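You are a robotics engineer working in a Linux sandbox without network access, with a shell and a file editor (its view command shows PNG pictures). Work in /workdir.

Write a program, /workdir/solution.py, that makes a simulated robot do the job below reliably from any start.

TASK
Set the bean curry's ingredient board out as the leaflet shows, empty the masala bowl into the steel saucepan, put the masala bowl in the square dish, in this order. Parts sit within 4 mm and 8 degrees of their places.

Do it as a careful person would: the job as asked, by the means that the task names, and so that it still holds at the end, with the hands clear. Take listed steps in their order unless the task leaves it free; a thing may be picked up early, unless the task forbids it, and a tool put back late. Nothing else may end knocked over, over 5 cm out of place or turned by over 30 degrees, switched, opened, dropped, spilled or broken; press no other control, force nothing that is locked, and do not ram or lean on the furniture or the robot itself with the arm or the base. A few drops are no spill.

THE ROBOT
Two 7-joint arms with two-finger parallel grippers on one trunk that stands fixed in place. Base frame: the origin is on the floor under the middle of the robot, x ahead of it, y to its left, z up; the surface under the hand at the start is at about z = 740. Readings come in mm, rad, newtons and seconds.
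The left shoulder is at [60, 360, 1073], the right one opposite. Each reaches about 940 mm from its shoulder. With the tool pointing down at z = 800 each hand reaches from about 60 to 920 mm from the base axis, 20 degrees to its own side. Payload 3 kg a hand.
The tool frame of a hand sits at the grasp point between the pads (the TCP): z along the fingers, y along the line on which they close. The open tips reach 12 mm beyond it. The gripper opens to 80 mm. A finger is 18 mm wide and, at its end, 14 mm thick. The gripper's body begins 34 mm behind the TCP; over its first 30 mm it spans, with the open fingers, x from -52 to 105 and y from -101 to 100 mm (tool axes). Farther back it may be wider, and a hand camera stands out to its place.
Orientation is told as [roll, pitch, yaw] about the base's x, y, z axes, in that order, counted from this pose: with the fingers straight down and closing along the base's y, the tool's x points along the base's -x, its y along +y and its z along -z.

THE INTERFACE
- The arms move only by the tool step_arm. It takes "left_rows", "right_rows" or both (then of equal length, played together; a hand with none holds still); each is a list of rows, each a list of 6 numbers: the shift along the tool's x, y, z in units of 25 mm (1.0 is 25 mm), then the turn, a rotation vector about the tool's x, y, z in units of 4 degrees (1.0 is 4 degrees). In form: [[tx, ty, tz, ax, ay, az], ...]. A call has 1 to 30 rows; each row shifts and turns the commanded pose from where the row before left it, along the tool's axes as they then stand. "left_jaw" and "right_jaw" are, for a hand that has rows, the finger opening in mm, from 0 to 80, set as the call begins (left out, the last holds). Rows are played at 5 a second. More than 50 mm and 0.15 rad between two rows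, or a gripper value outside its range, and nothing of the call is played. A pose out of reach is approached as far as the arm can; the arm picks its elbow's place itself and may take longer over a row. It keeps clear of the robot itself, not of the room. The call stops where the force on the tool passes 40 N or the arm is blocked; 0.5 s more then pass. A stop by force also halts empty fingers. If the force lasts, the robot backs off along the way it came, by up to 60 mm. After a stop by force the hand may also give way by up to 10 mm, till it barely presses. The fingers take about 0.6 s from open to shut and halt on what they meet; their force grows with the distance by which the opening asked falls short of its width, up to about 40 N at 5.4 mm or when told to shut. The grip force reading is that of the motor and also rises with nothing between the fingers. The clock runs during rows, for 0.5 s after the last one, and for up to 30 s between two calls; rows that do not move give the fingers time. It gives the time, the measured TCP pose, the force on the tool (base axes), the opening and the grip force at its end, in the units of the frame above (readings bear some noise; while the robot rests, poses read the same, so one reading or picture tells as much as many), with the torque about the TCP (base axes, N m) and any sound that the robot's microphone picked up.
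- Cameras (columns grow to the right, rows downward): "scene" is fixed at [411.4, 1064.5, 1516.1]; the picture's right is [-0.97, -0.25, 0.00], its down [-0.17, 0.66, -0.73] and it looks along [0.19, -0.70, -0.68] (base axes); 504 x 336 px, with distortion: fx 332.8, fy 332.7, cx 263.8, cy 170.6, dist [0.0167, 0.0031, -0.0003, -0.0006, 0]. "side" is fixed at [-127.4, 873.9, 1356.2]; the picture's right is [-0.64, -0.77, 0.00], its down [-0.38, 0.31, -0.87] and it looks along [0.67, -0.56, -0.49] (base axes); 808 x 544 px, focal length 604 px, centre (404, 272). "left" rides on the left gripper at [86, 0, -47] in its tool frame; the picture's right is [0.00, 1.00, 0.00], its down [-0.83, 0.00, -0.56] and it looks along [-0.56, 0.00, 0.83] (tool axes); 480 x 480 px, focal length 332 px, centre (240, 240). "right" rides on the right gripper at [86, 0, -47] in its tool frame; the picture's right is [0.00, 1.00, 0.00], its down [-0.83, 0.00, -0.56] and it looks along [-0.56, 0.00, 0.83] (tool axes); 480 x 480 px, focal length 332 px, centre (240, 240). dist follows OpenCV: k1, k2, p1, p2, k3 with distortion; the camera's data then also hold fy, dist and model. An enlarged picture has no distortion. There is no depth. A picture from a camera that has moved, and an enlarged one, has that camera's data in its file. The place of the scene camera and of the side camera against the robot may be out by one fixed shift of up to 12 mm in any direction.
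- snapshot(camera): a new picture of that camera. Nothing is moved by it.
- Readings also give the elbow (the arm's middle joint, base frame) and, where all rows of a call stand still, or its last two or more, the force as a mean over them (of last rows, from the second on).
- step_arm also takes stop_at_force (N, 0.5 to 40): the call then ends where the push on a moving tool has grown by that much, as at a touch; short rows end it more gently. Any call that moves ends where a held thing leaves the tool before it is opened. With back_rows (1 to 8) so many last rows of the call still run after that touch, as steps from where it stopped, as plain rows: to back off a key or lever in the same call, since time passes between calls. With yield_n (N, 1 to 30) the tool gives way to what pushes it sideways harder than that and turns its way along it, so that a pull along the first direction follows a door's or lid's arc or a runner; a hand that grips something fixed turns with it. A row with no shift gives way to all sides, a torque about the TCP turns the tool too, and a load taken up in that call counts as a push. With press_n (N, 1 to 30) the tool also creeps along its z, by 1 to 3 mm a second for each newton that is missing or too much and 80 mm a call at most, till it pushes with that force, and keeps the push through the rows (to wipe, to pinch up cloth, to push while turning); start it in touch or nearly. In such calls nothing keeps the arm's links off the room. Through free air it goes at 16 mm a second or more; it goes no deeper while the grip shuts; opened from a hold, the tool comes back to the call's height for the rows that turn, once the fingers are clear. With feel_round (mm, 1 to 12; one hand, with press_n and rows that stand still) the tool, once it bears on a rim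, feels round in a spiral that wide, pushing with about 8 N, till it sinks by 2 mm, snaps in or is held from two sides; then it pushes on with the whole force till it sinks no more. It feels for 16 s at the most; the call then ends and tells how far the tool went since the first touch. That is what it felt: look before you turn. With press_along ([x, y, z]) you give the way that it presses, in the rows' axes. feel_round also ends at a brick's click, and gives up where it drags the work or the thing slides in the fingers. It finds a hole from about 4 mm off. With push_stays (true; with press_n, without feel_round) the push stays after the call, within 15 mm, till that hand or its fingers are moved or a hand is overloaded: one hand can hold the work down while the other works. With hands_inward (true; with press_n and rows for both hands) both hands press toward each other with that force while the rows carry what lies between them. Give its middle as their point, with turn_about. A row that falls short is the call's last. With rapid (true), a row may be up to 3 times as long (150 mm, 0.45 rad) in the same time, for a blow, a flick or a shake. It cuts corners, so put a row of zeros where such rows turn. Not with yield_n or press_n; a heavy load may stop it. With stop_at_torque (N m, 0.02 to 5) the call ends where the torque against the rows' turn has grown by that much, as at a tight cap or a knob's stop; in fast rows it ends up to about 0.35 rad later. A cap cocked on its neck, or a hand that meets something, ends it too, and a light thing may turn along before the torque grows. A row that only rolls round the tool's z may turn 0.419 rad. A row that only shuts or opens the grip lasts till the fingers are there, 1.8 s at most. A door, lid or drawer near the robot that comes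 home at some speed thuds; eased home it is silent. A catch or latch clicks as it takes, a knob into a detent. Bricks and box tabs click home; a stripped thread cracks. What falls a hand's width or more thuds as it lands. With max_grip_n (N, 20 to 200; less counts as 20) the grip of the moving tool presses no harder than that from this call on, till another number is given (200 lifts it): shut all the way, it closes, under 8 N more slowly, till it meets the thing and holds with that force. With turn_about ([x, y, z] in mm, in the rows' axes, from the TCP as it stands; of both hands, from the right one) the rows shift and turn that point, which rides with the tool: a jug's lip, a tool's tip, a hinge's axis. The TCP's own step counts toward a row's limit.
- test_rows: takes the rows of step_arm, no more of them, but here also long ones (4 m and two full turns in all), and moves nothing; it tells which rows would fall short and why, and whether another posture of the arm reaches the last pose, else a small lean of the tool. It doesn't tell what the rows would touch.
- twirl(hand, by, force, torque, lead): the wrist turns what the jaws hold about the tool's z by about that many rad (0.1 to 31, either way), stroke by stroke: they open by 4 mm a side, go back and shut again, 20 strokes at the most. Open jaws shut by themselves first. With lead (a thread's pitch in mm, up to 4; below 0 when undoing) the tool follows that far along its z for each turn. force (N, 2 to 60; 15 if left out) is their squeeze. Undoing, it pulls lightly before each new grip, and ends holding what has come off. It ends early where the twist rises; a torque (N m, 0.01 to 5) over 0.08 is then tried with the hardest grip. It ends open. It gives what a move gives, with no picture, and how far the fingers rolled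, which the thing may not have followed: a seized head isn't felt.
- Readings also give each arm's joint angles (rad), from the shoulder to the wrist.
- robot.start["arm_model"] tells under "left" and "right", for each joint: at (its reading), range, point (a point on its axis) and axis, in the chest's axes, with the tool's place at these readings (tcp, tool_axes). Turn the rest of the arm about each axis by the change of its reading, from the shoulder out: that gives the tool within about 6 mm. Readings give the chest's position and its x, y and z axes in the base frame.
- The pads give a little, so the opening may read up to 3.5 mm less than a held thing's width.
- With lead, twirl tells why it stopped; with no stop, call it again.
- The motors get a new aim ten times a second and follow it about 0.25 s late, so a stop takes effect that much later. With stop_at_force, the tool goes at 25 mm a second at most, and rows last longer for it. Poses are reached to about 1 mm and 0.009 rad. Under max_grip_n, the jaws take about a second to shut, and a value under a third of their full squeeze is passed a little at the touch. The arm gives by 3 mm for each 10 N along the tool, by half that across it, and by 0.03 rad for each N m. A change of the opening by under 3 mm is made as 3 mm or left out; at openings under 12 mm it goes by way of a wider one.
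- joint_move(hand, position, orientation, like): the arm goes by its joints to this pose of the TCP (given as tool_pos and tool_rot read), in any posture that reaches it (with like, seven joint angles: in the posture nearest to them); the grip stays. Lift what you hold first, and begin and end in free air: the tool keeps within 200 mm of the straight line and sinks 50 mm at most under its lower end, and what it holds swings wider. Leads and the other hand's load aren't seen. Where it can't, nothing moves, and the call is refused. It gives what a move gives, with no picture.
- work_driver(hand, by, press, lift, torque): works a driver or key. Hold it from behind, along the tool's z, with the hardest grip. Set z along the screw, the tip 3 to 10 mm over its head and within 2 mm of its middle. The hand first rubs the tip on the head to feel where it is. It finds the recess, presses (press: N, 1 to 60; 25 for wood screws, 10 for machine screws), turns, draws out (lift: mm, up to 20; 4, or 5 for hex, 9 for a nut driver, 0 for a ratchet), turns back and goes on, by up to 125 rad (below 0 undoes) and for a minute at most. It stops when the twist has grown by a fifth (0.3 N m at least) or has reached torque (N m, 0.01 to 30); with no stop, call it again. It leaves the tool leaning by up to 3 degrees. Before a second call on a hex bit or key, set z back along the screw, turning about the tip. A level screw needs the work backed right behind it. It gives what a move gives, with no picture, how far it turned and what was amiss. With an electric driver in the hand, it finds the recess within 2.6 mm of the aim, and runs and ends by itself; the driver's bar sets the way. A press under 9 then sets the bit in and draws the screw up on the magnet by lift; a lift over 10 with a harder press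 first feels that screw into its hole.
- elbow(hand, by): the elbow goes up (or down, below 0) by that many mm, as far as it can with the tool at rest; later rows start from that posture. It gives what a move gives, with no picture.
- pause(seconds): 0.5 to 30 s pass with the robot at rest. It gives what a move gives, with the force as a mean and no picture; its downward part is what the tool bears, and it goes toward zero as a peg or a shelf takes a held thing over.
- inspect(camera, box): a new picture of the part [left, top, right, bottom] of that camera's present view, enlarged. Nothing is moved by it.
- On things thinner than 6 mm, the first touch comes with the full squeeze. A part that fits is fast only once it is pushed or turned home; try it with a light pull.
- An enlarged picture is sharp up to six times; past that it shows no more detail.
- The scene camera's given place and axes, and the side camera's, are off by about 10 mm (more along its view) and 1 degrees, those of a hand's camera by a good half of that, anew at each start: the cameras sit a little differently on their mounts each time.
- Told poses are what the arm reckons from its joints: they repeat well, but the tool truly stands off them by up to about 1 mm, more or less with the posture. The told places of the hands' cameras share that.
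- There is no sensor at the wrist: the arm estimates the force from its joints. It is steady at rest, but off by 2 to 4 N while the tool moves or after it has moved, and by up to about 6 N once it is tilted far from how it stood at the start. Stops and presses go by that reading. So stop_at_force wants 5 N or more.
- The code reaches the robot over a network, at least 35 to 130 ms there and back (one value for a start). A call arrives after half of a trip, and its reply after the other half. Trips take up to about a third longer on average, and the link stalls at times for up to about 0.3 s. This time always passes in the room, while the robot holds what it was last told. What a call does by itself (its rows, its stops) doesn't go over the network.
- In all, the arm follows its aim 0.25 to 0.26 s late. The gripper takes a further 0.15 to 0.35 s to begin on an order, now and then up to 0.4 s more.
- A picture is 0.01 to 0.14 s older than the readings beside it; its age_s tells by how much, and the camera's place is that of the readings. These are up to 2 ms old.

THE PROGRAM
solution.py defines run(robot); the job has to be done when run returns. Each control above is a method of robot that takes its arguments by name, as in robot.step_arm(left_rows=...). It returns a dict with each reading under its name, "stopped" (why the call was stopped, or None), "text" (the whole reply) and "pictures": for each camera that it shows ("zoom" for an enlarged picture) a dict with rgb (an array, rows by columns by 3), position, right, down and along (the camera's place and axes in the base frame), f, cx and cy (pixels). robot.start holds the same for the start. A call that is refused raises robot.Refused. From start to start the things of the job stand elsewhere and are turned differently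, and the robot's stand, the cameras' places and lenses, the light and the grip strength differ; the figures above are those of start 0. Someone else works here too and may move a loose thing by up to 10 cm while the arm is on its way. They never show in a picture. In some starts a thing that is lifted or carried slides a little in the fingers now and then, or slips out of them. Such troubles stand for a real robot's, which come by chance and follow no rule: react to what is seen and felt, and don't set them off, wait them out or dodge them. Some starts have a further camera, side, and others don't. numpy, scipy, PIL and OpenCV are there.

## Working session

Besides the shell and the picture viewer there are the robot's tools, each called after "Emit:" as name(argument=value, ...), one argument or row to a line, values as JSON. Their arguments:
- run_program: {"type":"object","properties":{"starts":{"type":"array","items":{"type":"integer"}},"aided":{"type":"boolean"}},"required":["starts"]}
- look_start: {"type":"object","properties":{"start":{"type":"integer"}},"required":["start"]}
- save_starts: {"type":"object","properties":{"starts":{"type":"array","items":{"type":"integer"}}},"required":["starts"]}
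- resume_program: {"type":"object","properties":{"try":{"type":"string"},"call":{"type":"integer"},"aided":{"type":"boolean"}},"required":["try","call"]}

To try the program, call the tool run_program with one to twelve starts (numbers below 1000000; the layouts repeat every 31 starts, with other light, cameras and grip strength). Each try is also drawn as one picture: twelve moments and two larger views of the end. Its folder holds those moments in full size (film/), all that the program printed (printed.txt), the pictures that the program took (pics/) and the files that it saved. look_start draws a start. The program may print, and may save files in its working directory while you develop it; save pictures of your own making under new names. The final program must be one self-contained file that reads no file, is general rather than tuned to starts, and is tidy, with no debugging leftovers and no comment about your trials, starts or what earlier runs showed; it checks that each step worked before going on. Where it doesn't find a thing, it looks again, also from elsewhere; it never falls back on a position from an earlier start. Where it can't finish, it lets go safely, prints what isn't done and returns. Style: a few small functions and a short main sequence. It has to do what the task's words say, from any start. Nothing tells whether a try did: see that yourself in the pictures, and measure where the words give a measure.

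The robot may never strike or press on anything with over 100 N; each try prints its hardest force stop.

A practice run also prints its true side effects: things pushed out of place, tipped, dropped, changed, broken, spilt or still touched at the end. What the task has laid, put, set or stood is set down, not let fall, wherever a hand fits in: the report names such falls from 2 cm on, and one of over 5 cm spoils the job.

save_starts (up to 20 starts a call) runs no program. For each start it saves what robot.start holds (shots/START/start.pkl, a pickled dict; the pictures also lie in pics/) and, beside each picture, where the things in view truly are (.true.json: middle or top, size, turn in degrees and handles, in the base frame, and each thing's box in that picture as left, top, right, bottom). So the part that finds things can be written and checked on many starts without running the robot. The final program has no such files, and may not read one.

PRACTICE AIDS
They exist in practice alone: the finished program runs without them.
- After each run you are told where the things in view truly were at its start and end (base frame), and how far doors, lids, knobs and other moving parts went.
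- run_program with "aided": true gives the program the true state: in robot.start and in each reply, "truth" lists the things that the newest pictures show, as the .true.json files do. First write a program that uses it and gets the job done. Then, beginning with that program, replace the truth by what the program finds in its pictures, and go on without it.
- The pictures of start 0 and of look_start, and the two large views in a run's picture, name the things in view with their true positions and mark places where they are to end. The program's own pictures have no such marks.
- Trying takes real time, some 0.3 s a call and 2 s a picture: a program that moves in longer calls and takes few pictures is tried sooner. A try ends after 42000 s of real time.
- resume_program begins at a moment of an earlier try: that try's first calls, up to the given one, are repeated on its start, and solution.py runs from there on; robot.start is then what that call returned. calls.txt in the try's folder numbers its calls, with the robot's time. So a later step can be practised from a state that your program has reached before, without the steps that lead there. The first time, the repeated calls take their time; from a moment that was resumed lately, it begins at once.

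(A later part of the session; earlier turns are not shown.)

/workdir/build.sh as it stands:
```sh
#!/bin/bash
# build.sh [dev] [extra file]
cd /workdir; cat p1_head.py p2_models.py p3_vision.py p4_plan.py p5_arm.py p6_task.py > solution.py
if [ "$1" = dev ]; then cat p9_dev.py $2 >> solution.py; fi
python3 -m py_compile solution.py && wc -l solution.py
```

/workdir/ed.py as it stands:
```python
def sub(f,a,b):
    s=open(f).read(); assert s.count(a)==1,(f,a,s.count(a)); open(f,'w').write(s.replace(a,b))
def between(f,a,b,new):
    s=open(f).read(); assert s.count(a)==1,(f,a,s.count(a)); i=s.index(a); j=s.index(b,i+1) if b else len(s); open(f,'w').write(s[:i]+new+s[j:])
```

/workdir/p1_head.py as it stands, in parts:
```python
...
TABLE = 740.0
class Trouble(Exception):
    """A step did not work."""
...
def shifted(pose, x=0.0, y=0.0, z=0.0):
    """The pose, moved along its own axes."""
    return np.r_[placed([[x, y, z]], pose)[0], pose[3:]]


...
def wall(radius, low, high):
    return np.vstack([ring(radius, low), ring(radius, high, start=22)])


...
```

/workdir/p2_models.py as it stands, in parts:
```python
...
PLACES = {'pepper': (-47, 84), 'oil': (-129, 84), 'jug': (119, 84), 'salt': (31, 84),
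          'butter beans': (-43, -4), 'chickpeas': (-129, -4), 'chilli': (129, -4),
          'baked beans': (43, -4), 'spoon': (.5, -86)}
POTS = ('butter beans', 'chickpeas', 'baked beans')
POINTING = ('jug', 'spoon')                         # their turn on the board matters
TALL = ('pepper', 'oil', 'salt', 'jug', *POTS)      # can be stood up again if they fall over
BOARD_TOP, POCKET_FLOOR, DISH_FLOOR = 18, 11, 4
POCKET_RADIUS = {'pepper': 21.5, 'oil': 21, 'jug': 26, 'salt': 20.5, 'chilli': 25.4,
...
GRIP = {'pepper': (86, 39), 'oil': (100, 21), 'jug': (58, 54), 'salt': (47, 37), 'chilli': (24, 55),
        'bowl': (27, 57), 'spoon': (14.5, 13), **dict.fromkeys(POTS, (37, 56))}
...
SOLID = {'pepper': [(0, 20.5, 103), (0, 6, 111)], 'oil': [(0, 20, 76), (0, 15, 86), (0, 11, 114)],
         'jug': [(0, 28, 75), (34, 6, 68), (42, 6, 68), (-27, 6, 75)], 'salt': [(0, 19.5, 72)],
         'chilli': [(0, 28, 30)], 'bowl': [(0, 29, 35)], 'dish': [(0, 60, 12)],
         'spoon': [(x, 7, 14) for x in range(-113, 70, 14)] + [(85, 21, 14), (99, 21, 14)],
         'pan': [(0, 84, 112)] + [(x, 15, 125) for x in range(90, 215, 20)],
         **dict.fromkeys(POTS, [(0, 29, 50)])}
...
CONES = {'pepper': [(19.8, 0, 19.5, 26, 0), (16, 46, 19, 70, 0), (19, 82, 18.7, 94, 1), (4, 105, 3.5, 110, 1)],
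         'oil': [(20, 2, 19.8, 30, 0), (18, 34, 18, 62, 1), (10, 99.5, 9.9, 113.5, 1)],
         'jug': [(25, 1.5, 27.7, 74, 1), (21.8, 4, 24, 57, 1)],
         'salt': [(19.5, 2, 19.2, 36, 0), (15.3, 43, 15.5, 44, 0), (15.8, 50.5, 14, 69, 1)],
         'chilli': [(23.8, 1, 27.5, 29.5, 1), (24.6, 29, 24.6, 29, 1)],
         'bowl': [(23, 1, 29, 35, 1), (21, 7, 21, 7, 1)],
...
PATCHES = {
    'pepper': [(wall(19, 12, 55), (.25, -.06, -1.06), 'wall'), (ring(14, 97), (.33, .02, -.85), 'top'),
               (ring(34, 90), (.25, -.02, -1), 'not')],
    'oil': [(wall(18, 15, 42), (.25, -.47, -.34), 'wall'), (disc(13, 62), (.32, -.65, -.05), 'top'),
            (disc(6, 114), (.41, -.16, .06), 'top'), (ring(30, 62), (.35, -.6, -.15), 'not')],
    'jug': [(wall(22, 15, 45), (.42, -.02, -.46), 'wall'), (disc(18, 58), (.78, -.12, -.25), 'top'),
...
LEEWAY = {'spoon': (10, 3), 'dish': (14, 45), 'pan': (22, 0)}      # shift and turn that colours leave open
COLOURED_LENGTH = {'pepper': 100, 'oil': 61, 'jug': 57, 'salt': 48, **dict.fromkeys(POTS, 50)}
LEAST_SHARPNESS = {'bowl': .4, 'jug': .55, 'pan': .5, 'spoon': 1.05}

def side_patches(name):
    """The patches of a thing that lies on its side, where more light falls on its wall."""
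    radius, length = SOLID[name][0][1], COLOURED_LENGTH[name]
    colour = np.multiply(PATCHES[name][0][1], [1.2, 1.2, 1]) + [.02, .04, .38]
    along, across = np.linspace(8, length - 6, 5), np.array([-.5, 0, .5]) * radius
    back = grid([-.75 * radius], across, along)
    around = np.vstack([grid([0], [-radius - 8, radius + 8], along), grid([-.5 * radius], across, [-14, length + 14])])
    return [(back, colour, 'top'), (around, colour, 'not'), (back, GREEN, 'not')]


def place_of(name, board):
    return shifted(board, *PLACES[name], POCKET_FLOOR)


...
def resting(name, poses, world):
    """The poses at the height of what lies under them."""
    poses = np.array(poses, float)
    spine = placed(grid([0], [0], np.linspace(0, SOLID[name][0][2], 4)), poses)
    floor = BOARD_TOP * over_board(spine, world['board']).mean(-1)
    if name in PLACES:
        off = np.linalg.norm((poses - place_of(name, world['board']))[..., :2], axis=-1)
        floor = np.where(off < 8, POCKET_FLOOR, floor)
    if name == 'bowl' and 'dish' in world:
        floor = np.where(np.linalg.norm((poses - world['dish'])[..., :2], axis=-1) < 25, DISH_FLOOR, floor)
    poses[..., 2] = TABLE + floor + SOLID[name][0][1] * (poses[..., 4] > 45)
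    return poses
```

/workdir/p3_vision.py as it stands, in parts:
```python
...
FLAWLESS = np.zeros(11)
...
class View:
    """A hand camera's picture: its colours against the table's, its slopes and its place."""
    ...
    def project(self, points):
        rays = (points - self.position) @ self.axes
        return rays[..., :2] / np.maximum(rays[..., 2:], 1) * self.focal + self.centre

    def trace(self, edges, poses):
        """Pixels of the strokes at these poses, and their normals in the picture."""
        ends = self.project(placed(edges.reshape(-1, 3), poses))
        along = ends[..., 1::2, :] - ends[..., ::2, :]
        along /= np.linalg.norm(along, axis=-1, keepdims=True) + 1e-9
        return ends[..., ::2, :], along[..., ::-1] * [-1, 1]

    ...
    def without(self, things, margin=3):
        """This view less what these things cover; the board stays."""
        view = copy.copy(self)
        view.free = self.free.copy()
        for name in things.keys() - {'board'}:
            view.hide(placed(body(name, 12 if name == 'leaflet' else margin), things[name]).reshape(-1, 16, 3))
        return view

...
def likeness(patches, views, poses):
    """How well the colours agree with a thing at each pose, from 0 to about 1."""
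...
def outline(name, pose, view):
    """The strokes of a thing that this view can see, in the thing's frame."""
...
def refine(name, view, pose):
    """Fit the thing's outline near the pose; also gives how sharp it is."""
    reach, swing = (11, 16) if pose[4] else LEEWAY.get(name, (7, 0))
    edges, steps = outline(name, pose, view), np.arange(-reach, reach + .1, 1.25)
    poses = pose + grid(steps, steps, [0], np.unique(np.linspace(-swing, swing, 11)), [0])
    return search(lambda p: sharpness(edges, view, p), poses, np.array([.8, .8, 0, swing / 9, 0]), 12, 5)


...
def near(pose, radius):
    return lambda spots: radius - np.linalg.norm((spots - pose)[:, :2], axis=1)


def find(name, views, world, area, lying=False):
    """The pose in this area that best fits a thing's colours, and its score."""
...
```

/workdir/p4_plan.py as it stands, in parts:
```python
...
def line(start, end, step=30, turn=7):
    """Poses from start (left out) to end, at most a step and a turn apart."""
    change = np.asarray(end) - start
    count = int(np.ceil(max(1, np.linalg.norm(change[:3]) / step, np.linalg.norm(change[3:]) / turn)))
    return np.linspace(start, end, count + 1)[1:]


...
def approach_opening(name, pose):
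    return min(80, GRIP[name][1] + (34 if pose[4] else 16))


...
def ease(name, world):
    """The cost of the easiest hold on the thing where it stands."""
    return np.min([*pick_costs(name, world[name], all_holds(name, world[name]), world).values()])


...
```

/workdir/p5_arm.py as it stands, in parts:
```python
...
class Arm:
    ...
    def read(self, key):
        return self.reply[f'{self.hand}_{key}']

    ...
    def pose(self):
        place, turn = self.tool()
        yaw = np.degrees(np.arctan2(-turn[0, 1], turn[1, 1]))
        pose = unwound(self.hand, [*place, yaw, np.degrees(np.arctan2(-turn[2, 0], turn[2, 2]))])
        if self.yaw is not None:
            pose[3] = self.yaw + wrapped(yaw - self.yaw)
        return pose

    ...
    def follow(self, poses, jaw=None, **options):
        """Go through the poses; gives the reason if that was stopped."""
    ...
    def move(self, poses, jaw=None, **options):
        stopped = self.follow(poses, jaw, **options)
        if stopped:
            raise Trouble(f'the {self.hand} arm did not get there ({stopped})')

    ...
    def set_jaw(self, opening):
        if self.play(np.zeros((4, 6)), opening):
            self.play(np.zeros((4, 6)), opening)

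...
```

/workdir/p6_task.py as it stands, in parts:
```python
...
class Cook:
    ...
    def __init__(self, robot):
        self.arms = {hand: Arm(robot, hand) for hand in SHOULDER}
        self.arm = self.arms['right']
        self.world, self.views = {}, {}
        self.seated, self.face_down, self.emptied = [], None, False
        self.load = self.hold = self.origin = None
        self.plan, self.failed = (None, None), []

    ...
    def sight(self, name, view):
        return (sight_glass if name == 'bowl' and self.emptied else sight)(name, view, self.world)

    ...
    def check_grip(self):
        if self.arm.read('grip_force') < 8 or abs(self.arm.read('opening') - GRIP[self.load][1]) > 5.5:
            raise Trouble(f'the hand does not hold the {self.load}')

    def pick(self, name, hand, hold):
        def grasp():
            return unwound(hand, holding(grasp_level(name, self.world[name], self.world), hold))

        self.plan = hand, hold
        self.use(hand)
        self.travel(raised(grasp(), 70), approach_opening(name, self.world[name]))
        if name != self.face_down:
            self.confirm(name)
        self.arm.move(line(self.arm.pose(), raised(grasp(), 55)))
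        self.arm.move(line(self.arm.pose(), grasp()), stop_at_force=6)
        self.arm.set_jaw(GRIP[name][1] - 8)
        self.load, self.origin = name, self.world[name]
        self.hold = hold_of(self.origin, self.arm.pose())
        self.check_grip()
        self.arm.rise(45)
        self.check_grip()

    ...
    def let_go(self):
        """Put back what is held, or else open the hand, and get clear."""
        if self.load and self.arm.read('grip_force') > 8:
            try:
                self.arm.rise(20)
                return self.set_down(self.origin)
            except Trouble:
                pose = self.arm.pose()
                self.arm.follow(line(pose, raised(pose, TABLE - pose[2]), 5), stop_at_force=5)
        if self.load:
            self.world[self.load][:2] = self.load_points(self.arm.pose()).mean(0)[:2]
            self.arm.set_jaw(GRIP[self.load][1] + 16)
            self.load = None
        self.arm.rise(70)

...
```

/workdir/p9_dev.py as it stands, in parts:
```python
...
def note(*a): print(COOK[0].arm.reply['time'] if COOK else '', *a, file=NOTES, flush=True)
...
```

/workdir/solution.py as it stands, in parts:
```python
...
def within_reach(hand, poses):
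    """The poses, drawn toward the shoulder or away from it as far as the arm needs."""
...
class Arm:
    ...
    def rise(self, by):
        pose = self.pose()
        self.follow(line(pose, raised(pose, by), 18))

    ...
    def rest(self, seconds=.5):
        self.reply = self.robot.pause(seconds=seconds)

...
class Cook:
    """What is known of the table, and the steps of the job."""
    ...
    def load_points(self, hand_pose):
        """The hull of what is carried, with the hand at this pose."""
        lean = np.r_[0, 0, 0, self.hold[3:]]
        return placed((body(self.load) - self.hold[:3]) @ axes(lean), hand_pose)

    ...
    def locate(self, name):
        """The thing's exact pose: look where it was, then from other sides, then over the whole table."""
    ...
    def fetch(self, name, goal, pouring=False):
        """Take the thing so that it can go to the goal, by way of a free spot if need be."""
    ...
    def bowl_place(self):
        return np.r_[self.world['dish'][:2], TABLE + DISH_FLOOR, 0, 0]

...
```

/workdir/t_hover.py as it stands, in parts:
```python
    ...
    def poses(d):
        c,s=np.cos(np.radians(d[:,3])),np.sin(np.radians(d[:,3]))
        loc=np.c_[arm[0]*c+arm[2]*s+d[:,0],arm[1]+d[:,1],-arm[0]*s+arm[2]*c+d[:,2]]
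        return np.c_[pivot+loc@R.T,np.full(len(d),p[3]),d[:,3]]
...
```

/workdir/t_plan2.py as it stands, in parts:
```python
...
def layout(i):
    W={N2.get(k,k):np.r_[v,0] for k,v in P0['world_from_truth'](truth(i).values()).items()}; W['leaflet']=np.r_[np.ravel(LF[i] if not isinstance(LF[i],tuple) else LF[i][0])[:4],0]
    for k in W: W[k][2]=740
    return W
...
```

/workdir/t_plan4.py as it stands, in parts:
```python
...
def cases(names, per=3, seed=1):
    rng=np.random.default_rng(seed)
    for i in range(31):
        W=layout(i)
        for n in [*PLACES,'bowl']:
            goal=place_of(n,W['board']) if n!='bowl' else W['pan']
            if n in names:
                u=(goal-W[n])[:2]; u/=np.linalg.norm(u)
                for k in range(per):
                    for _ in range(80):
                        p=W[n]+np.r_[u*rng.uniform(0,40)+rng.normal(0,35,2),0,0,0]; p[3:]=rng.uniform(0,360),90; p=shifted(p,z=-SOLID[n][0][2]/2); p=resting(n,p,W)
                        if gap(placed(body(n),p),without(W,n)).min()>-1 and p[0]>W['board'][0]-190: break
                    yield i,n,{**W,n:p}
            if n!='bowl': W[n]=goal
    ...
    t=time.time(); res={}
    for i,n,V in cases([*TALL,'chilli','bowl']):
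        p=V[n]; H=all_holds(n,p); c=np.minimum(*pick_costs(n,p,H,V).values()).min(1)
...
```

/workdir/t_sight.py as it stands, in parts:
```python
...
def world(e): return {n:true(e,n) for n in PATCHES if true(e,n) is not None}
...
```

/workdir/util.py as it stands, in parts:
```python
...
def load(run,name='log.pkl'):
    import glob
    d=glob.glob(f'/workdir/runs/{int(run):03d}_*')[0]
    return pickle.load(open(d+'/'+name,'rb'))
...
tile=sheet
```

```bash
cd /workdir
python3 - <<'E'
from ed import *
sub('p2_models.py', "TALL = ('pepper', 'oil', 'salt', 'jug', *POTS)      # can be stood up again if they fall over\n", "")
sub('p2_models.py', "COLOURED_LENGTH = {'pepper': 100, 'oil': 61, 'jug': 57, 'salt': 48, **dict.fromkeys(POTS, 50)}",
 "COLOURED_LENGTH = {'pepper': 100, 'oil': 61, 'jug': 57, 'salt': 48, 'chilli': 30, 'bowl': 30,\n                   **dict.fromkeys(POTS, 50)}\nROUND = tuple(COLOURED_LENGTH)                       # these can be stood up again if they fall over")
E
sed -i 's/\bTALL\b/ROUND/g' p3_vision.py p4_plan.py p6_task.py; sed -i "s/\[\*TALL,'chilli','bowl'\]/ROUND/" t_plan4.py
cat >> dev.py <<'E'
def cview(run,name,opening=80,green=None):
    import json
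    p=json.load(open(f'/workdir/runs/{run}/pics/{name}.json')); p['rgb']=cv2.imread(f'/workdir/runs/{run}/pics/{name}.png')[...,::-1].copy()
    for k in ('position','right','down','along'): p[k]=np.array(p[k])
    v=View(p,opening,np.zeros((2,7,3)),FLAWLESS,green); v.rgb=p['rgb']; return v
def vdraw(v,items,k=2,crop=None):
    im=cv2.resize(v.rgb,None,fx=k,fy=k,interpolation=cv2.INTER_CUBIC)
    for n,p,c in items:
        if p is None: continue
        E=outline(n,np.array(p,float),v)
        for u in (v.trace(E,np.array(p,float))[0] if len(E) else ()): cv2.circle(im,tuple(np.int32((u+.5)*k)),1,c,-1)
    if crop is not None:
        c=v.project(np.array(crop,float))*k; im=cv2.getRectSubPix(im,(160*k,160*k),tuple(map(float,c)))
    return im
E
cat > t1.py <<'E'
from t_plan2 import *
ims=[]
W=layout(196%31)
for n in PLACES: W[n]=place_of(n,W['board'])
for nm in ('456_right','460_right','465_right','507_right','511_right','528_right'):
    v=cview('031_start196',nm); t=time.time(); p=sight('bowl',v,W)
    print(nm,p,None if p is None else (shifted(p,z=17),refine('bowl',v,p)[1]),round(time.time()-t,1), v.project(np.array([537,-69,766.])))
    ims.append(vdraw(v,[('bowl',p,(255,0,255))],2,[537,-69,766]))
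    c=np.int32(v.project(np.array([537,-69,760.]))); print('   tint',np.median(v.tint[c[1]-10:c[1]+10,c[0]-10:c[0]+10].reshape(-1,3),0))
W=layout(189%31)
for n in ('pepper','oil'): W[n]=place_of(n,W['board'])
for nm in ('209_left','214_left','238_left'):
    v=cview('031_start189',nm); t=time.time(); p=sight('jug',v,W)
    print(nm,p,None if p is None else (shifted(p,z=37),refine('jug',v,p)[1], ease('jug',{**W,'jug':p})),round(time.time()-t,1))
    ims.append(vdraw(v,[('jug',p,(255,0,255))],2,[774,46,777]))
tile(ims,5,'a')
E
python3 t1.py
```

```text
456_right None None 1.7 [218.27 286.93]
   tint [ 0.29  0.1  -0.26]
460_right None None 1.9 [189.51 256.24]
   tint [ 0.3   0.09 -0.24]
465_right None None 1.6 [290.61 221.8 ]
   tint [ 0.3   0.09 -0.2 ]
507_right None None 1.9 [231.74 247.44]
   tint [ 0.34  0.05 -0.17]
511_right None None 1.7 [232.28 229.53]
   tint [ 0.27  0.1  -0.22]
528_right None None 1.6 [239.58 161.42]
   tint [ 0.4  -0.12 -0.47]
209_left [761.91  10.43 768.    70.74  90.  ] (array([774.11,  45.36, 768.  ,  70.74,  90.  ]), np.float64(0.5907721000720317), np.float64(14.208848601887802)) 3.9
214_left [759.32  12.91 768.    69.45  90.  ] (array([772.31,  47.56, 768.  ,  69.45,  90.  ]), np.float64(0.5620811269771476), np.float64(11.303499773385562)) 3.8
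238_left [762.53  11.42 768.    71.16  90.  ] (array([774.48,  46.43, 768.  ,  71.16,  90.  ]), np.float64(0.7404404801222061), np.float64(15.027702260490246)) 3.1
```

View /workdir/v/a.png

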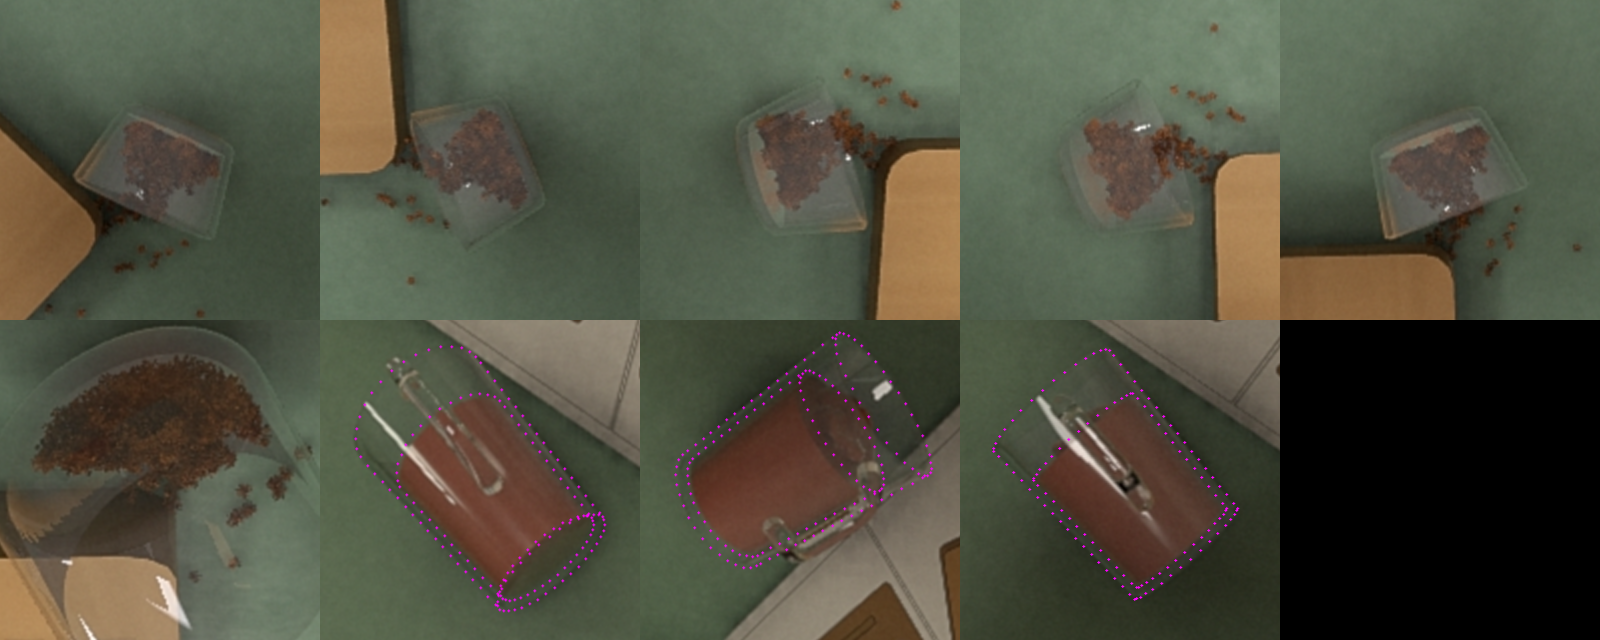

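```bash
cd /workdir && python3 - <<'E'
from ed import *
sub('p2_models.py', "    colour = np.multiply(PATCHES[name][0][1], [1.2, 1.2, 1]) + [.02, .04, .38]\n",
"    colour = SIDE_COLOUR.get(name, np.multiply(PATCHES[name][0][1], [1.2, 1.2, 1]) + [.02, .04, .38])\n")
sub('p2_models.py', "LEAST_SHARPNESS =", "SIDE_COLOUR = {'bowl': (.26, .09, -.2)}              # masala behind glass\nLEAST_SHARPNESS =")
E
cat > t1.py <<'E'
from t_plan2 import *
import dev
ims=[]
W=layout(196%31)
for n in PLACES: W[n]=place_of(n,W['board'])
for nm in ('456_right','460_right','465_right','507_right','511_right'):
    v=cview('031_start196',nm); t=time.time(); p=sight('bowl',v,W)
    print(nm,p,None if p is None else (shifted(p,z=17),refine('bowl',v,p)[1]),round(time.time()-t,1))
    c=v.without(without(W,'bowl'))
    f,s=find('bowl',[c],W,near(W['bowl'],70),True); print('   find',f,s)
    fits=[refine('bowl',c,shifted(np.r_[537,-69,769,y,90],z=-17)) for y in range(0,360,30)]; fits.sort(key=lambda f:-f[1]); print('   ',[(np.round(shifted(f[0],z=17)[[0,1,3]]).tolist(),round(float(f[1]),2),round(float(likeness(side_patches('bowl'),[c],f[0][None])[0]),2)) for f in fits[:4]])
    ims.append(vdraw(v,[('bowl',p,(255,0,255)),('bowl',fits[0][0],(0,255,255))],2,[537,-69,766]))
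tile(ims,5,'a')
E
python3 t1.py
```

```text
456_right [539.99 -82.71 769.   109.3   90.  ] (array([534.37, -66.67, 769.  , 109.3 ,  90.  ]), np.float64(0.5874470526677426)) 1.9
   find [554.57 -73.98 769.   148.65  90.  ] 0.7291849183927919
    [([534.0, -67.0, 109.0], 0.59, 0.58), ([534.0, -67.0, 109.0], 0.59, 0.59), ([545.0, -61.0, 287.0], 0.5, 0.41), ([540.0, -62.0, 292.0], 0.5, 0.63)]
460_right [529.4  -61.44 769.   347.5   90.  ] (array([546.  , -65.12, 769.  , 347.5 ,  90.  ]), np.float64(0.34641075991619513)) 1.9
   find [530.46 -59.68 769.   339.51  90.  ] 0.7573816509216835
    [([542.0, -67.0, 107.0], 0.4, 0.41), ([550.0, -68.0, 110.0], 0.39, 0.32), ([540.0, -63.0, 290.0], 0.39, 0.28), ([539.0, -64.0, 180.0], 0.39, 0.54)]
465_right [544.74 -84.33 769.   112.92  90.  ] (array([538.12, -68.67, 769.  , 112.92,  90.  ]), np.float64(0.5367936791154055)) 2.1
   find [529.26 -90.47 769.    84.36  90.  ] 0.6757542401249483
    [([544.0, -61.0, 287.0], 0.58, 0.22), ([542.0, -65.0, -8.0], 0.57, 0.35), ([538.0, -69.0, 113.0], 0.54, 0.48), ([536.0, -70.0, 100.0], 0.52, 0.46)]
507_right [520.34 -55.85 769.   346.17  90.  ] (array([536.85, -59.92, 769.  , 346.17,  90.  ]), np.float64(0.45512902768575836)) 1.5
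   find [553.85 -53.42 769.   203.09  90.  ] 0.7189824647073905
    [([537.0, -60.0, 346.0], 0.45, 0.61), ([537.0, -60.0, -14.0], 0.45, 0.61), ([546.0, -62.0, 168.0], 0.37, 0.46), ([546.0, -62.0, 168.0], 0.37, 0.46)]
511_right [540.29 -78.88 769.   108.3   90.  ] (array([534.96, -62.74, 769.  , 108.3 ,  90.  ]), np.float64(0.6922780739669377)) 1.9
   find [554.43 -72.03 769.   143.62  90.  ] 0.7069338563534966
    [([535.0, -63.0, 108.0], 0.69, 0.56), ([535.0, -63.0, 109.0], 0.69, 0.55), ([551.0, -57.0, 283.0], 0.63, 0.28), ([541.0, -59.0, 290.0], 0.54, 0.52)]
```

View /workdir/v/a.png

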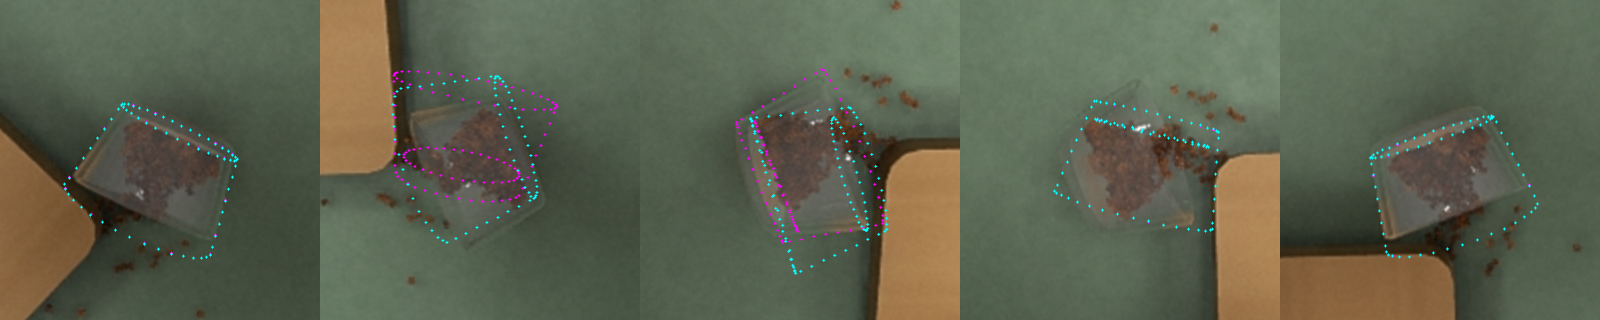

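```bash
cd /workdir && python3 - <<'E'
from ed import *
sub('p2_models.py', '''    poses[..., 2] = TABLE + floor + SOLID[name][0][1] * (poses[..., 4] > 45)
''', '''    poses[..., 2] = TABLE + floor
    if poses[..., 4].any():
        r0, z0, r1, z1, _ = CONES[name][0]
        poses[..., 2], poses[..., 4] = TABLE + floor + r0, np.degrees(np.arctan2(z1 - z0, r1 - r0))
''')
sub('p2_models.py', '"""The poses at the height of what lies under them."""', '"""The poses at the height of what lies under them; a fallen thing lies on its wall."""')
E
sed -i "s/refine('bowl',c,shifted(np.r_\[537,-69,769,y,90\],z=-17))/refine('bowl',c,resting('bowl',shifted(np.r_[537,-69,769,y,90],z=-17),W))/" t1.py; python3 t1.py | grep -v find
```

```text
456_right [542.48 -85.41 763.   112.35  79.99] (array([536.11, -69.92, 765.95, 112.35,  79.99]), np.float64(0.6118464249826658)) 2.5
    [([536.0, -70.0, 112.0], 0.62, 0.62), ([536.0, -70.0, 112.0], 0.61, 0.62), ([544.0, -64.0, 301.0], 0.45, 0.66), ([526.0, -59.0, 327.0], 0.42, 0.12)]
460_right [553.34 -67.43 763.   168.51  79.99] (array([536.93, -64.1 , 765.95, 168.51,  79.99]), np.float64(0.4119258595307649)) 2.2
    [([549.0, -65.0, 109.0], 0.56, 0.32), ([542.0, -69.0, 109.0], 0.41, 0.51), ([547.0, -64.0, 345.0], 0.36, 0.66), ([545.0, -56.0, 76.0], 0.36, 0.26)]
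465_right [521.62 -67.87 763.    -9.19  79.99] (array([538.14, -70.54, 765.95,  -9.19,  79.99]), np.float64(0.6073088007630213)) 2.2
    [([539.0, -64.0, -11.0], 0.61, 0.46), ([538.0, -65.0, 111.0], 0.48, 0.48), ([550.0, -63.0, 282.0], 0.47, 0.13), ([542.0, -63.0, 346.0], 0.46, 0.45)]
507_right [ 434.21 -239.42  763.     13.6    79.99] (array([ 450.48, -235.48,  765.95,   13.6 ,   79.99]), np.float64(0.3717929202778922)) 1.7
    [([549.0, -58.0, 286.0], 0.44, 0.17), ([545.0, -60.0, 350.0], 0.37, 0.47), ([545.0, -60.0, -10.0], 0.37, 0.47), ([545.0, -59.0, 289.0], 0.37, 0.36)]
511_right [541.33 -83.74 763.   109.28  79.99] (array([535.8 , -67.94, 765.95, 109.28,  79.99]), np.float64(0.6778939378269919)) 2.3
    [([536.0, -67.0, 112.0], 0.71, 0.58), ([536.0, -68.0, 112.0], 0.68, 0.58), ([550.0, -59.0, 285.0], 0.48, 0.31), ([545.0, -61.0, 297.0], 0.48, 0.51)]
```

View /workdir/v/a.png

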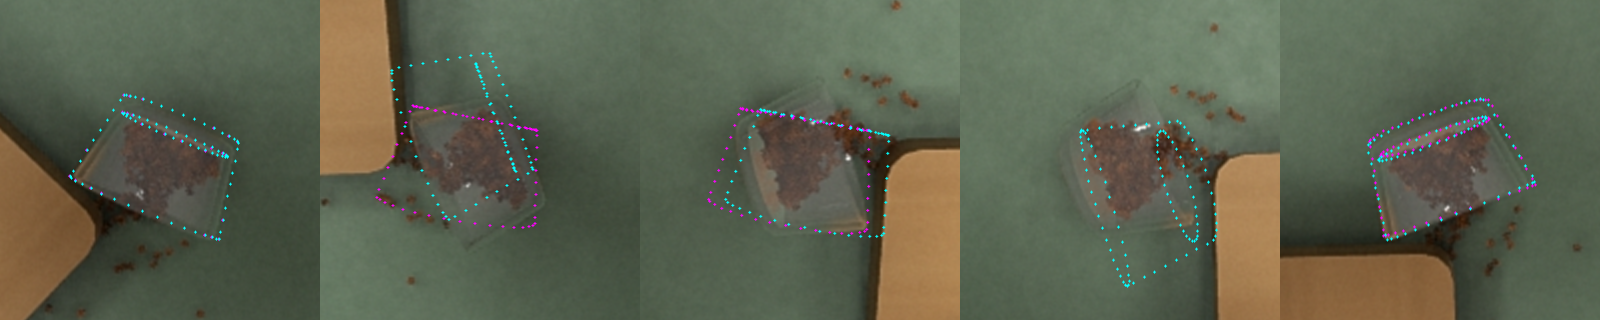

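```bash
cd /workdir && python3 - <<'E'
from ed import *
sub('p6_task.py', '''        if self.arm.read('grip_force') < 8 or abs(self.arm.read('opening') - GRIP[self.load][1]) > 5.5:''',
'''        if self.arm.read('grip_force') < 8 or abs(self.arm.read('opening') - self.width) > 5.5:''')
sub('p6_task.py', '''        self.arm.move(line(self.arm.pose(), grasp()), stop_at_force=6)
        self.arm.set_jaw(GRIP[name][1] - 8)
        self.load, self.origin = name, self.world[name]
''', '''        self.arm.follow(line(self.arm.pose(), grasp()), stop_at_force=6)
        fallen = self.world[name][4] > 0
        if np.linalg.norm((self.arm.pose() - grasp())[:3]) > (13 if fallen else 4):
            raise Trouble(f'the hand did not get down round the {name}')
        self.arm.set_jaw(GRIP[name][1] - (14 if fallen else 8))
        self.load, self.origin = name, self.world[name]
        self.width = self.arm.read('opening') if fallen else GRIP[name][1]
''')
sub('p6_task.py', "self.arm.set_jaw(GRIP[self.load][1] + 16)", "self.arm.set_jaw(self.width + 16)")
sub('p6_task.py', "self.load = self.hold = self.origin = None", "self.load = self.hold = self.width = self.origin = None")
sub('p4_plan.py', "    return min(80, GRIP[name][1] + (34 if pose[4] else 16))", "    return min(80, 2 * SOLID[name][0][1] + 24 if pose[4] else GRIP[name][1] + 16)")
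E
sed -i "s/p\[3:\]=rng.uniform(0,360),90;/p[3:]=rng.uniform(0,360),90;/" t_plan4.py; python3 t_plan4.py
```

```text
pepper [('board', 5), ('hemmed', 2), ('reach', 2), ('two', 38), ('up', 46)]
oil [('board', 3), ('hemmed', 4), ('leaflet', 1), ('two', 27), ('up', 58)]
jug [('board', 1), ('hemmed', 7), ('reach', 6), ('two', 41), ('up', 38)]
salt [('hemmed', 4), ('leaflet', 2), ('reach', 2), ('two', 18), ('up', 67)]
butter beans [('hemmed', 1), ('two', 9), ('up', 83)]
chickpeas [('hemmed', 2), ('two', 12), ('up', 79)]
chilli [('two', 2), ('up', 91)]
baked beans [('two', 19), ('up', 74)]
bowl [('two', 9), ('up', 84)]
66.58500361442566
```

```bash
cd /workdir && cat > x_topple.py <<'E'

# ---- practice only: tip things over to exercise the recovery
TRIES = 4
DONE = set()
def print(*a): note('PRINT', *a)
def tip(self, name, goal, pouring=False):
    if name in DONE: return
    DONE.add(name); XR = np.random.default_rng(int(self.world[name][0] * 1000))
    self.locate(name); self.fetch(name, goal, pouring)
    p = self.arm.pose(); tilt = (-1 if p[4] > 0 else 1) if abs(p[4]) > 5 else XR.choice([-.8, 1])
    tilt *= 75 if name in ('bowl', 'chilli') else 52
    u = (goal - p)[:2]; u *= XR.uniform(0, 25) / np.linalg.norm(u)
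    try: self.arm.move(within_reach(self.arm.hand, line(p, p + [*u, XR.uniform(5, 30) * (name not in ('bowl', 'chilli')), 0, tilt])))
    except Trouble: pass
    self.arm.set_jaw(80); self.world[name][:2] = self.load_points(self.arm.pose()).mean(0)[:2]; self.load = None; self.arm.rise(70); self.arm.rest(2)
    note('TIPPED', name)
_so = Cook.set_out
def set_out(self, name):
    if name in ROUND: tip(self, name, place_of(name, self.world['board']))
    _so(self, name); note('SET', name)
Cook.set_out = set_out
_eb = Cook.empty_bowl
def empty_bowl(self):
    tip(self, 'bowl', self.bowl_place(), True); _eb(self); note('SET bowl')
Cook.empty_bowl = empty_bowl
_pe = Cook.persist
def pe(self, step, *a):
    if step.__name__ == 'put_bowl_in_dish' or a == ('spoon',): return True
    if not _pe(self, step, *a): note('GAVE UP', a)
    return True
Cook.persist = pe
E
./build.sh dev x_topple.py
```

```text
1477 solution.py
```

Emit:
run_program(
  starts=[96,97,98,99],
  aided=true,
)

```text
start 96: the program crashed; ended at 81 s after 60 calls; force stops 0; side effects: none; picture: runs/032_start96/film.png
truly, at the start (base frame, mm): ingredient board middle [536.0, 10.0, 749.0], turned -90.0 degrees; curry spoon middle [519.0, 229.0, 747.0], turned 0.0 degrees; oil cruet middle [718.0, 131.0, 797.0], turned 172.0 degrees; pepper grinder middle [643.0, 486.0, 795.0], turned 51.0 degrees; salt cellar middle [706.0, 252.0, 776.0], turned 48.0 degrees; tomato jug middle [743.0, -43.0, 778.0], turned -97.0 degrees; chickpea pot middle [607.0, 408.0, 765.0], turned 170.0 degrees; butter bean pot middle [402.0, 350.0, 765.0], turned -113.0 degrees; baked bean pot middle [585.0, 320.0, 765.0], turned 82.0 degrees; chilli dish middle [421.0, 494.0, 755.0], turned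 -68.0 degrees; masala bowl middle [352.0, -86.0, 757.0], turned 0.0 degrees; steel saucepan middle [793.0, -273.0, 787.0], turned -99.0 degrees; saucer top [428.0, -314.0, 744.0], turned -167.0 degrees
truly, at the end (base frame, mm): ingredient board middle [536.0, 10.0, 749.0], turned -90.0 degrees; curry spoon middle [519.0, 229.0, 747.0], turned 0.0 degrees; oil cruet middle [718.0, 131.0, 797.0], turned 172.0 degrees; pepper grinder middle [643.0, 486.0, 795.0], turned 51.0 degrees; salt cellar middle [706.0, 252.0, 776.0], turned 48.0 degrees; tomato jug middle [743.0, -43.0, 778.0], turned -97.0 degrees; chickpea pot middle [607.0, 408.0, 765.0], turned 170.0 degrees; butter bean pot middle [402.0, 350.0, 765.0], turned -113.0 degrees; baked bean pot middle [585.0, 320.0, 765.0], turned 82.0 degrees; chilli dish middle [421.0, 494.0, 755.0], turned -68.0 degrees; masala bowl middle [352.0, -86.0, 757.0], turned 0.0 degrees; steel saucepan middle [793.0, -273.0, 787.0], turned -99.0 degrees; saucer top [428.0, -314.0, 744.0], turned -167.0 degrees; cork mat middle [601.0, -295.0, 744.0], turned -90.0 degrees; leaflet middle [921.0, 117.0, 873.0], turned -94.0 degrees; square dish middle [428.0, -314.0, 746.0], turned -167.0 degrees
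Traceback (most recent call last):
  File "solution.py", line 1442, in run
    try: _run(Spy())
         ~~~~^^^^^^^
  File "solution.py", line 1383, in run
    while steps and cook.persist(*steps[0][1:]):
                    ~~~~~~~~~~~~^^^^^^^^^^^^^^^
  File "solution.py", line 1475, in pe
    if not _pe(self, step, *a): note('GAVE UP', a)
           ~~~^^^^^^^^^^^^^^^^
  File "solution.py", line 1368, in persist
    step(*args)
    ~~~~^^^^^^^
  File "solution.py", line 1015, in survey
    self.calibrate()
    ~~~~~~~~~~~~~~^^
  File "solution.py", line 1045, in calibrate
    fits = [fit_board(far, board + [0, 0, 0, flip, 0], WIDE_WINDOWS, WITH_MOUNT) for flip in (0, 180)]
            ~~~~~~~~~^^^^^^^^^^^^^^^^^^^^^^^^^^^^^^^^^^^^^^^^^^^^^^^^^^^^^^^^^^^
  File "solution.py", line 1400, in g
    if s is not None: note(name, *s)
                      ~~~~^^^^^^^^^^
  File "solution.py", line 1393, in note
    def note(*a): print(COOK[0].arm.reply['time'] if COOK else '', *a, file=NOTES, flush=True)
                  ~~~~~^^^^^^^^^^^^^^^^^^^^^^^^^^^^^^^^^^^^^^^^^^^^^^^^^^^^^^^^^^^^^^^^^^^^^^^
TypeError: print() got an unexpected keyword argument 'file'

start 97: the program crashed; ended at 88 s after 61 calls; force stops 0; side effects: none; picture: runs/032_start97/film.png
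truly, at the start (base frame, mm): ingredient board middle [586.0, 110.0, 749.0], turned -90.0 degrees; curry spoon middle [553.0, 357.0, 747.0], turned -4.0 degrees; oil cruet middle [521.0, 499.0, 797.0], turned 118.0 degrees; pepper grinder middle [422.0, 229.0, 795.0], turned -34.0 degrees; salt cellar middle [724.0, 351.0, 776.0], turned 91.0 degrees; tomato jug middle [776.0, 81.0, 778.0], turned 7.0 degrees; chickpea pot middle [693.0, 564.0, 765.0], turned 85.0 degrees; butter bean pot middle [577.0, 604.0, 765.0], turned 40.0 degrees; baked bean pot middle [818.0, 485.0, 765.0], turned -48.0 degrees; chilli dish middle [442.0, 507.0, 755.0], turned -85.0 degrees; masala bowl middle [418.0, 111.0, 757.0], turned -176.0 degrees; steel saucepan middle [761.0, -285.0, 795.0], turned -33.0 degrees; saucer top [465.0, -246.0, 744.0], turned 31.0 degrees; cork mat middle [654.0, -249.0, 744.0], turned -80.0 degrees; square dish middle [465.0, -246.0, 746.0], turned 31.0 degrees; leaflet middle [943.0, 137.0, 873.0], turned -87.0 degrees
truly, at the end (base frame, mm): ingredient board middle [586.0, 110.0, 749.0], turned -90.0 degrees; curry spoon middle [553.0, 357.0, 747.0], turned -4.0 degrees; oil cruet middle [521.0, 499.0, 797.0], turned 118.0 degrees; pepper grinder middle [422.0, 229.0, 795.0], turned -34.0 degrees; salt cellar middle [724.0, 351.0, 776.0], turned 91.0 degrees; tomato jug middle [776.0, 81.0, 778.0], turned 7.0 degrees; chickpea pot middle [693.0, 564.0, 765.0], turned 85.0 degrees; butter bean pot middle [577.0, 604.0, 765.0], turned 40.0 degrees; baked bean pot middle [818.0, 485.0, 765.0], turned -48.0 degrees; chilli dish middle [442.0, 507.0, 755.0], turned -85.0 degrees; masala bowl middle [418.0, 111.0, 757.0], turned -176.0 degrees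; steel saucepan middle [761.0, -285.0, 795.0], turned -33.0 degrees; saucer top [465.0, -246.0, 744.0], turned 31.0 degrees; square dish middle [465.0, -246.0, 746.0], turned 31.0 degrees; cork mat middle [654.0, -249.0, 744.0], turned -80.0 degrees; leaflet middle [943.0, 137.0, 873.0], turned -87.0 degrees
Traceback (most recent call last):
  File "solution.py", line 1442, in run
    try: _run(Spy())
         ~~~~^^^^^^^
  File "solution.py", line 1383, in run
    while steps and cook.persist(*steps[0][1:]):
                    ~~~~~~~~~~~~^^^^^^^^^^^^^^^
  File "solution.py", line 1475, in pe
    if not _pe(self, step, *a): note('GAVE UP', a)
           ~~~^^^^^^^^^^^^^^^^
  File "solution.py", line 1368, in persist
    step(*args)
    ~~~~^^^^^^^
  File "solution.py", line 1015, in survey
    self.calibrate()
    ~~~~~~~~~~~~~~^^
  File "solution.py", line 1045, in calibrate
    fits = [fit_board(far, board + [0, 0, 0, flip, 0], WIDE_WINDOWS, WITH_MOUNT) for flip in (0, 180)]
            ~~~~~~~~~^^^^^^^^^^^^^^^^^^^^^^^^^^^^^^^^^^^^^^^^^^^^^^^^^^^^^^^^^^^
  File "solution.py", line 1400, in g
    if s is not None: note(name, *s)
                      ~~~~^^^^^^^^^^
  File "solution.py", line 1393, in note
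    def note(*a): print(COOK[0].arm.reply['time'] if COOK else '', *a, file=NOTES, flush=True)
                  ~~~~~^^^^^^^^^^^^^^^^^^^^^^^^^^^^^^^^^^^^^^^^^^^^^^^^^^^^^^^^^^^^^^^^^^^^^^^
TypeError: print() got an unexpected keyword argument 'file'

start 98: the program crashed; ended at 86 s after 60 calls; force stops 0; side effects: none; picture: runs/032_start98/film.png
truly, at the start (base frame, mm): ingredient board middle [667.0, 63.0, 749.0], turned -89.0 degrees; curry spoon middle [565.0, 289.0, 747.0], turned 3.0 degrees; oil cruet middle [736.0, 531.0, 797.0], turned -10.0 degrees; pepper grinder middle [878.0, 203.0, 795.0], turned 172.0 degrees; salt cellar middle [631.0, 372.0, 776.0], turned 117.0 degrees; tomato jug middle [853.0, 52.0, 778.0], turned 103.0 degrees; chickpea pot middle [748.0, 303.0, 765.0], turned -68.0 degrees; butter bean pot middle [539.0, 374.0, 765.0], turned -61.0 degrees; baked bean pot middle [869.0, 439.0, 765.0], turned -140.0 degrees; chilli dish middle [621.0, 490.0, 755.0], turned 151.0 degrees; masala bowl middle [508.0, -213.0, 757.0], turned -45.0 degrees; steel saucepan middle [778.0, -366.0, 795.0], turned -83.0 degrees; saucer top [549.0, -363.0, 744.0], turned -92.0 degrees; cork mat middle [720.0, -279.0, 744.0], turned -98.0 degrees; square dish middle [549.0, -363.0, 746.0], turned -92.0 degrees
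truly, at the end (base frame, mm): ingredient board middle [667.0, 63.0, 749.0], turned -89.0 degrees; curry spoon middle [565.0, 289.0, 747.0], turned 3.0 degrees; oil cruet middle [736.0, 531.0, 797.0], turned -10.0 degrees; pepper grinder middle [878.0, 203.0, 795.0], turned 172.0 degrees; salt cellar middle [631.0, 372.0, 776.0], turned 117.0 degrees; tomato jug middle [853.0, 52.0, 778.0], turned 103.0 degrees; chickpea pot middle [748.0, 303.0, 765.0], turned -68.0 degrees; butter bean pot middle [539.0, 374.0, 765.0], turned -61.0 degrees; baked bean pot middle [869.0, 439.0, 765.0], turned -140.0 degrees; chilli dish middle [621.0, 490.0, 755.0], turned 151.0 degrees; masala bowl middle [508.0, -213.0, 757.0], turned -45.0 degrees; steel saucepan middle [778.0, -366.0, 795.0], turned -83.0 degrees; saucer top [549.0, -363.0, 744.0], turned -92.0 degrees; cork mat middle [720.0, -279.0, 744.0], turned -98.0 degrees; square dish middle [549.0, -363.0, 746.0], turned -92.0 degrees
Traceback (most recent call last):
  File "solution.py", line 1442, in run
    try: _run(Spy())
         ~~~~^^^^^^^
  File "solution.py", line 1383, in run
    while steps and cook.persist(*steps[0][1:]):
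                    ~~~~~~~~~~~~^^^^^^^^^^^^^^^
  File "solution.py", line 1475, in pe
    if not _pe(self, step, *a): note('GAVE UP', a)
           ~~~^^^^^^^^^^^^^^^^
  File "solution.py", line 1368, in persist
    step(*args)
    ~~~~^^^^^^^
  File "solution.py", line 1015, in survey
    self.calibrate()
    ~~~~~~~~~~~~~~^^
  File "solution.py", line 1045, in calibrate
    fits = [fit_board(far, board + [0, 0, 0, flip, 0], WIDE_WINDOWS, WITH_MOUNT) for flip in (0, 180)]
            ~~~~~~~~~^^^^^^^^^^^^^^^^^^^^^^^^^^^^^^^^^^^^^^^^^^^^^^^^^^^^^^^^^^^
  File "solution.py", line 1400, in g
    if s is not None: note(name, *s)
                      ~~~~^^^^^^^^^^
  File "solution.py", line 1393, in note
    def note(*a): print(COOK[0].arm.reply['time'] if COOK else '', *a, file=NOTES, flush=True)
                  ~~~~~^^^^^^^^^^^^^^^^^^^^^^^^^^^^^^^^^^^^^^^^^^^^^^^^^^^^^^^^^^^^^^^^^^^^^^^
TypeError: print() got an unexpected keyword argument 'file'

start 99: the program crashed; ended at 85 s after 61 calls; force stops 0; side effects: none; picture: runs/032_start99/film.png
truly, at the start (base frame, mm): ingredient board middle [594.0, 151.0, 749.0], turned -90.0 degrees; curry spoon middle [534.0, 405.0, 747.0], turned -3.0 degrees; oil cruet middle [802.0, 53.0, 797.0], turned -63.0 degrees; pepper grinder middle [530.0, 588.0, 795.0], turned 99.0 degrees; salt cellar middle [803.0, 592.0, 776.0], turned 177.0 degrees; tomato jug middle [816.0, 294.0, 778.0], turned 61.0 degrees; chickpea pot middle [566.0, 671.0, 765.0], turned 138.0 degrees; butter bean pot middle [509.0, 509.0, 765.0], turned -79.0 degrees; baked bean pot middle [769.0, 410.0, 765.0], turned 48.0 degrees; chilli dish middle [665.0, 507.0, 755.0], turned -89.0 degrees; masala bowl middle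 [516.0, -92.0, 757.0], turned 152.0 degrees; steel saucepan middle [736.0, -250.0, 790.0], turned -8.0 degrees; saucer top [483.0, -224.0, 744.0], turned -116.0 degrees; cork mat middle [659.0, -146.0, 744.0], turned -84.0 degrees; square dish middle [483.0, -224.0, 746.0], turned -116.0 degrees
truly, at the end (base frame, mm): ingredient board middle [594.0, 151.0, 749.0], turned -90.0 degrees; curry spoon middle [534.0, 405.0, 747.0], turned -3.0 degrees; oil cruet middle [802.0, 53.0, 797.0], turned -63.0 degrees; pepper grinder middle [530.0, 588.0, 795.0], turned 99.0 degrees; salt cellar middle [803.0, 592.0, 776.0], turned 177.0 degrees; tomato jug middle [816.0, 294.0, 778.0], turned 61.0 degrees; chickpea pot middle [566.0, 671.0, 765.0], turned 138.0 degrees; butter bean pot middle [509.0, 509.0, 765.0], turned -79.0 degrees; baked bean pot middle [769.0, 410.0, 765.0], turned 48.0 degrees; chilli dish middle [665.0, 507.0, 755.0], turned -89.0 degrees; masala bowl middle [516.0, -92.0, 757.0], turned 152.0 degrees; steel saucepan middle [736.0, -250.0, 790.0], turned -8.0 degrees; saucer top [483.0, -224.0, 744.0], turned -116.0 degrees; cork mat middle [659.0, -146.0, 744.0], turned -84.0 degrees; square dish middle [483.0, -224.0, 746.0], turned -116.0 degrees
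Traceback (most recent call last):
  File "solution.py", line 1442, in run
    try: _run(Spy())
         ~~~~^^^^^^^
  File "solution.py", line 1383, in run
    while steps and cook.persist(*steps[0][1:]):
                    ~~~~~~~~~~~~^^^^^^^^^^^^^^^
  File "solution.py", line 1475, in pe
    if not _pe(self, step, *a): note('GAVE UP', a)
           ~~~^^^^^^^^^^^^^^^^
  File "solution.py", line 1368, in persist
    step(*args)
    ~~~~^^^^^^^
  File "solution.py", line 1015, in survey
    self.calibrate()
    ~~~~~~~~~~~~~~^^
  File "solution.py", line 1045, in calibrate
    fits = [fit_board(far, board + [0, 0, 0, flip, 0], WIDE_WINDOWS, WITH_MOUNT) for flip in (0, 180)]
            ~~~~~~~~~^^^^^^^^^^^^^^^^^^^^^^^^^^^^^^^^^^^^^^^^^^^^^^^^^^^^^^^^^^^
  File "solution.py", line 1400, in g
    if s is not None: note(name, *s)
                      ~~~~^^^^^^^^^^
  File "solution.py", line 1393, in note
    def note(*a): print(COOK[0].arm.reply['time'] if COOK else '', *a, file=NOTES, flush=True)
                  ~~~~~^^^^^^^^^^^^^^^^^^^^^^^^^^^^^^^^^^^^^^^^^^^^^^^^^^^^^^^^^^^^^^^^^^^^^^^
TypeError: print() got an unexpected keyword argument 'file'
```

```bash
cd /workdir && python3 - <<'E'
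from ed import *
sub('x_topple.py', "def print(*a): note('PRINT', *a)\n", "_print = print\ndef print(*a, **k): _print(*a, **k) if k else note('PRINT', *a)\n")
E
./build.sh dev x_topple.py
```

```text
1478 solution.py
```

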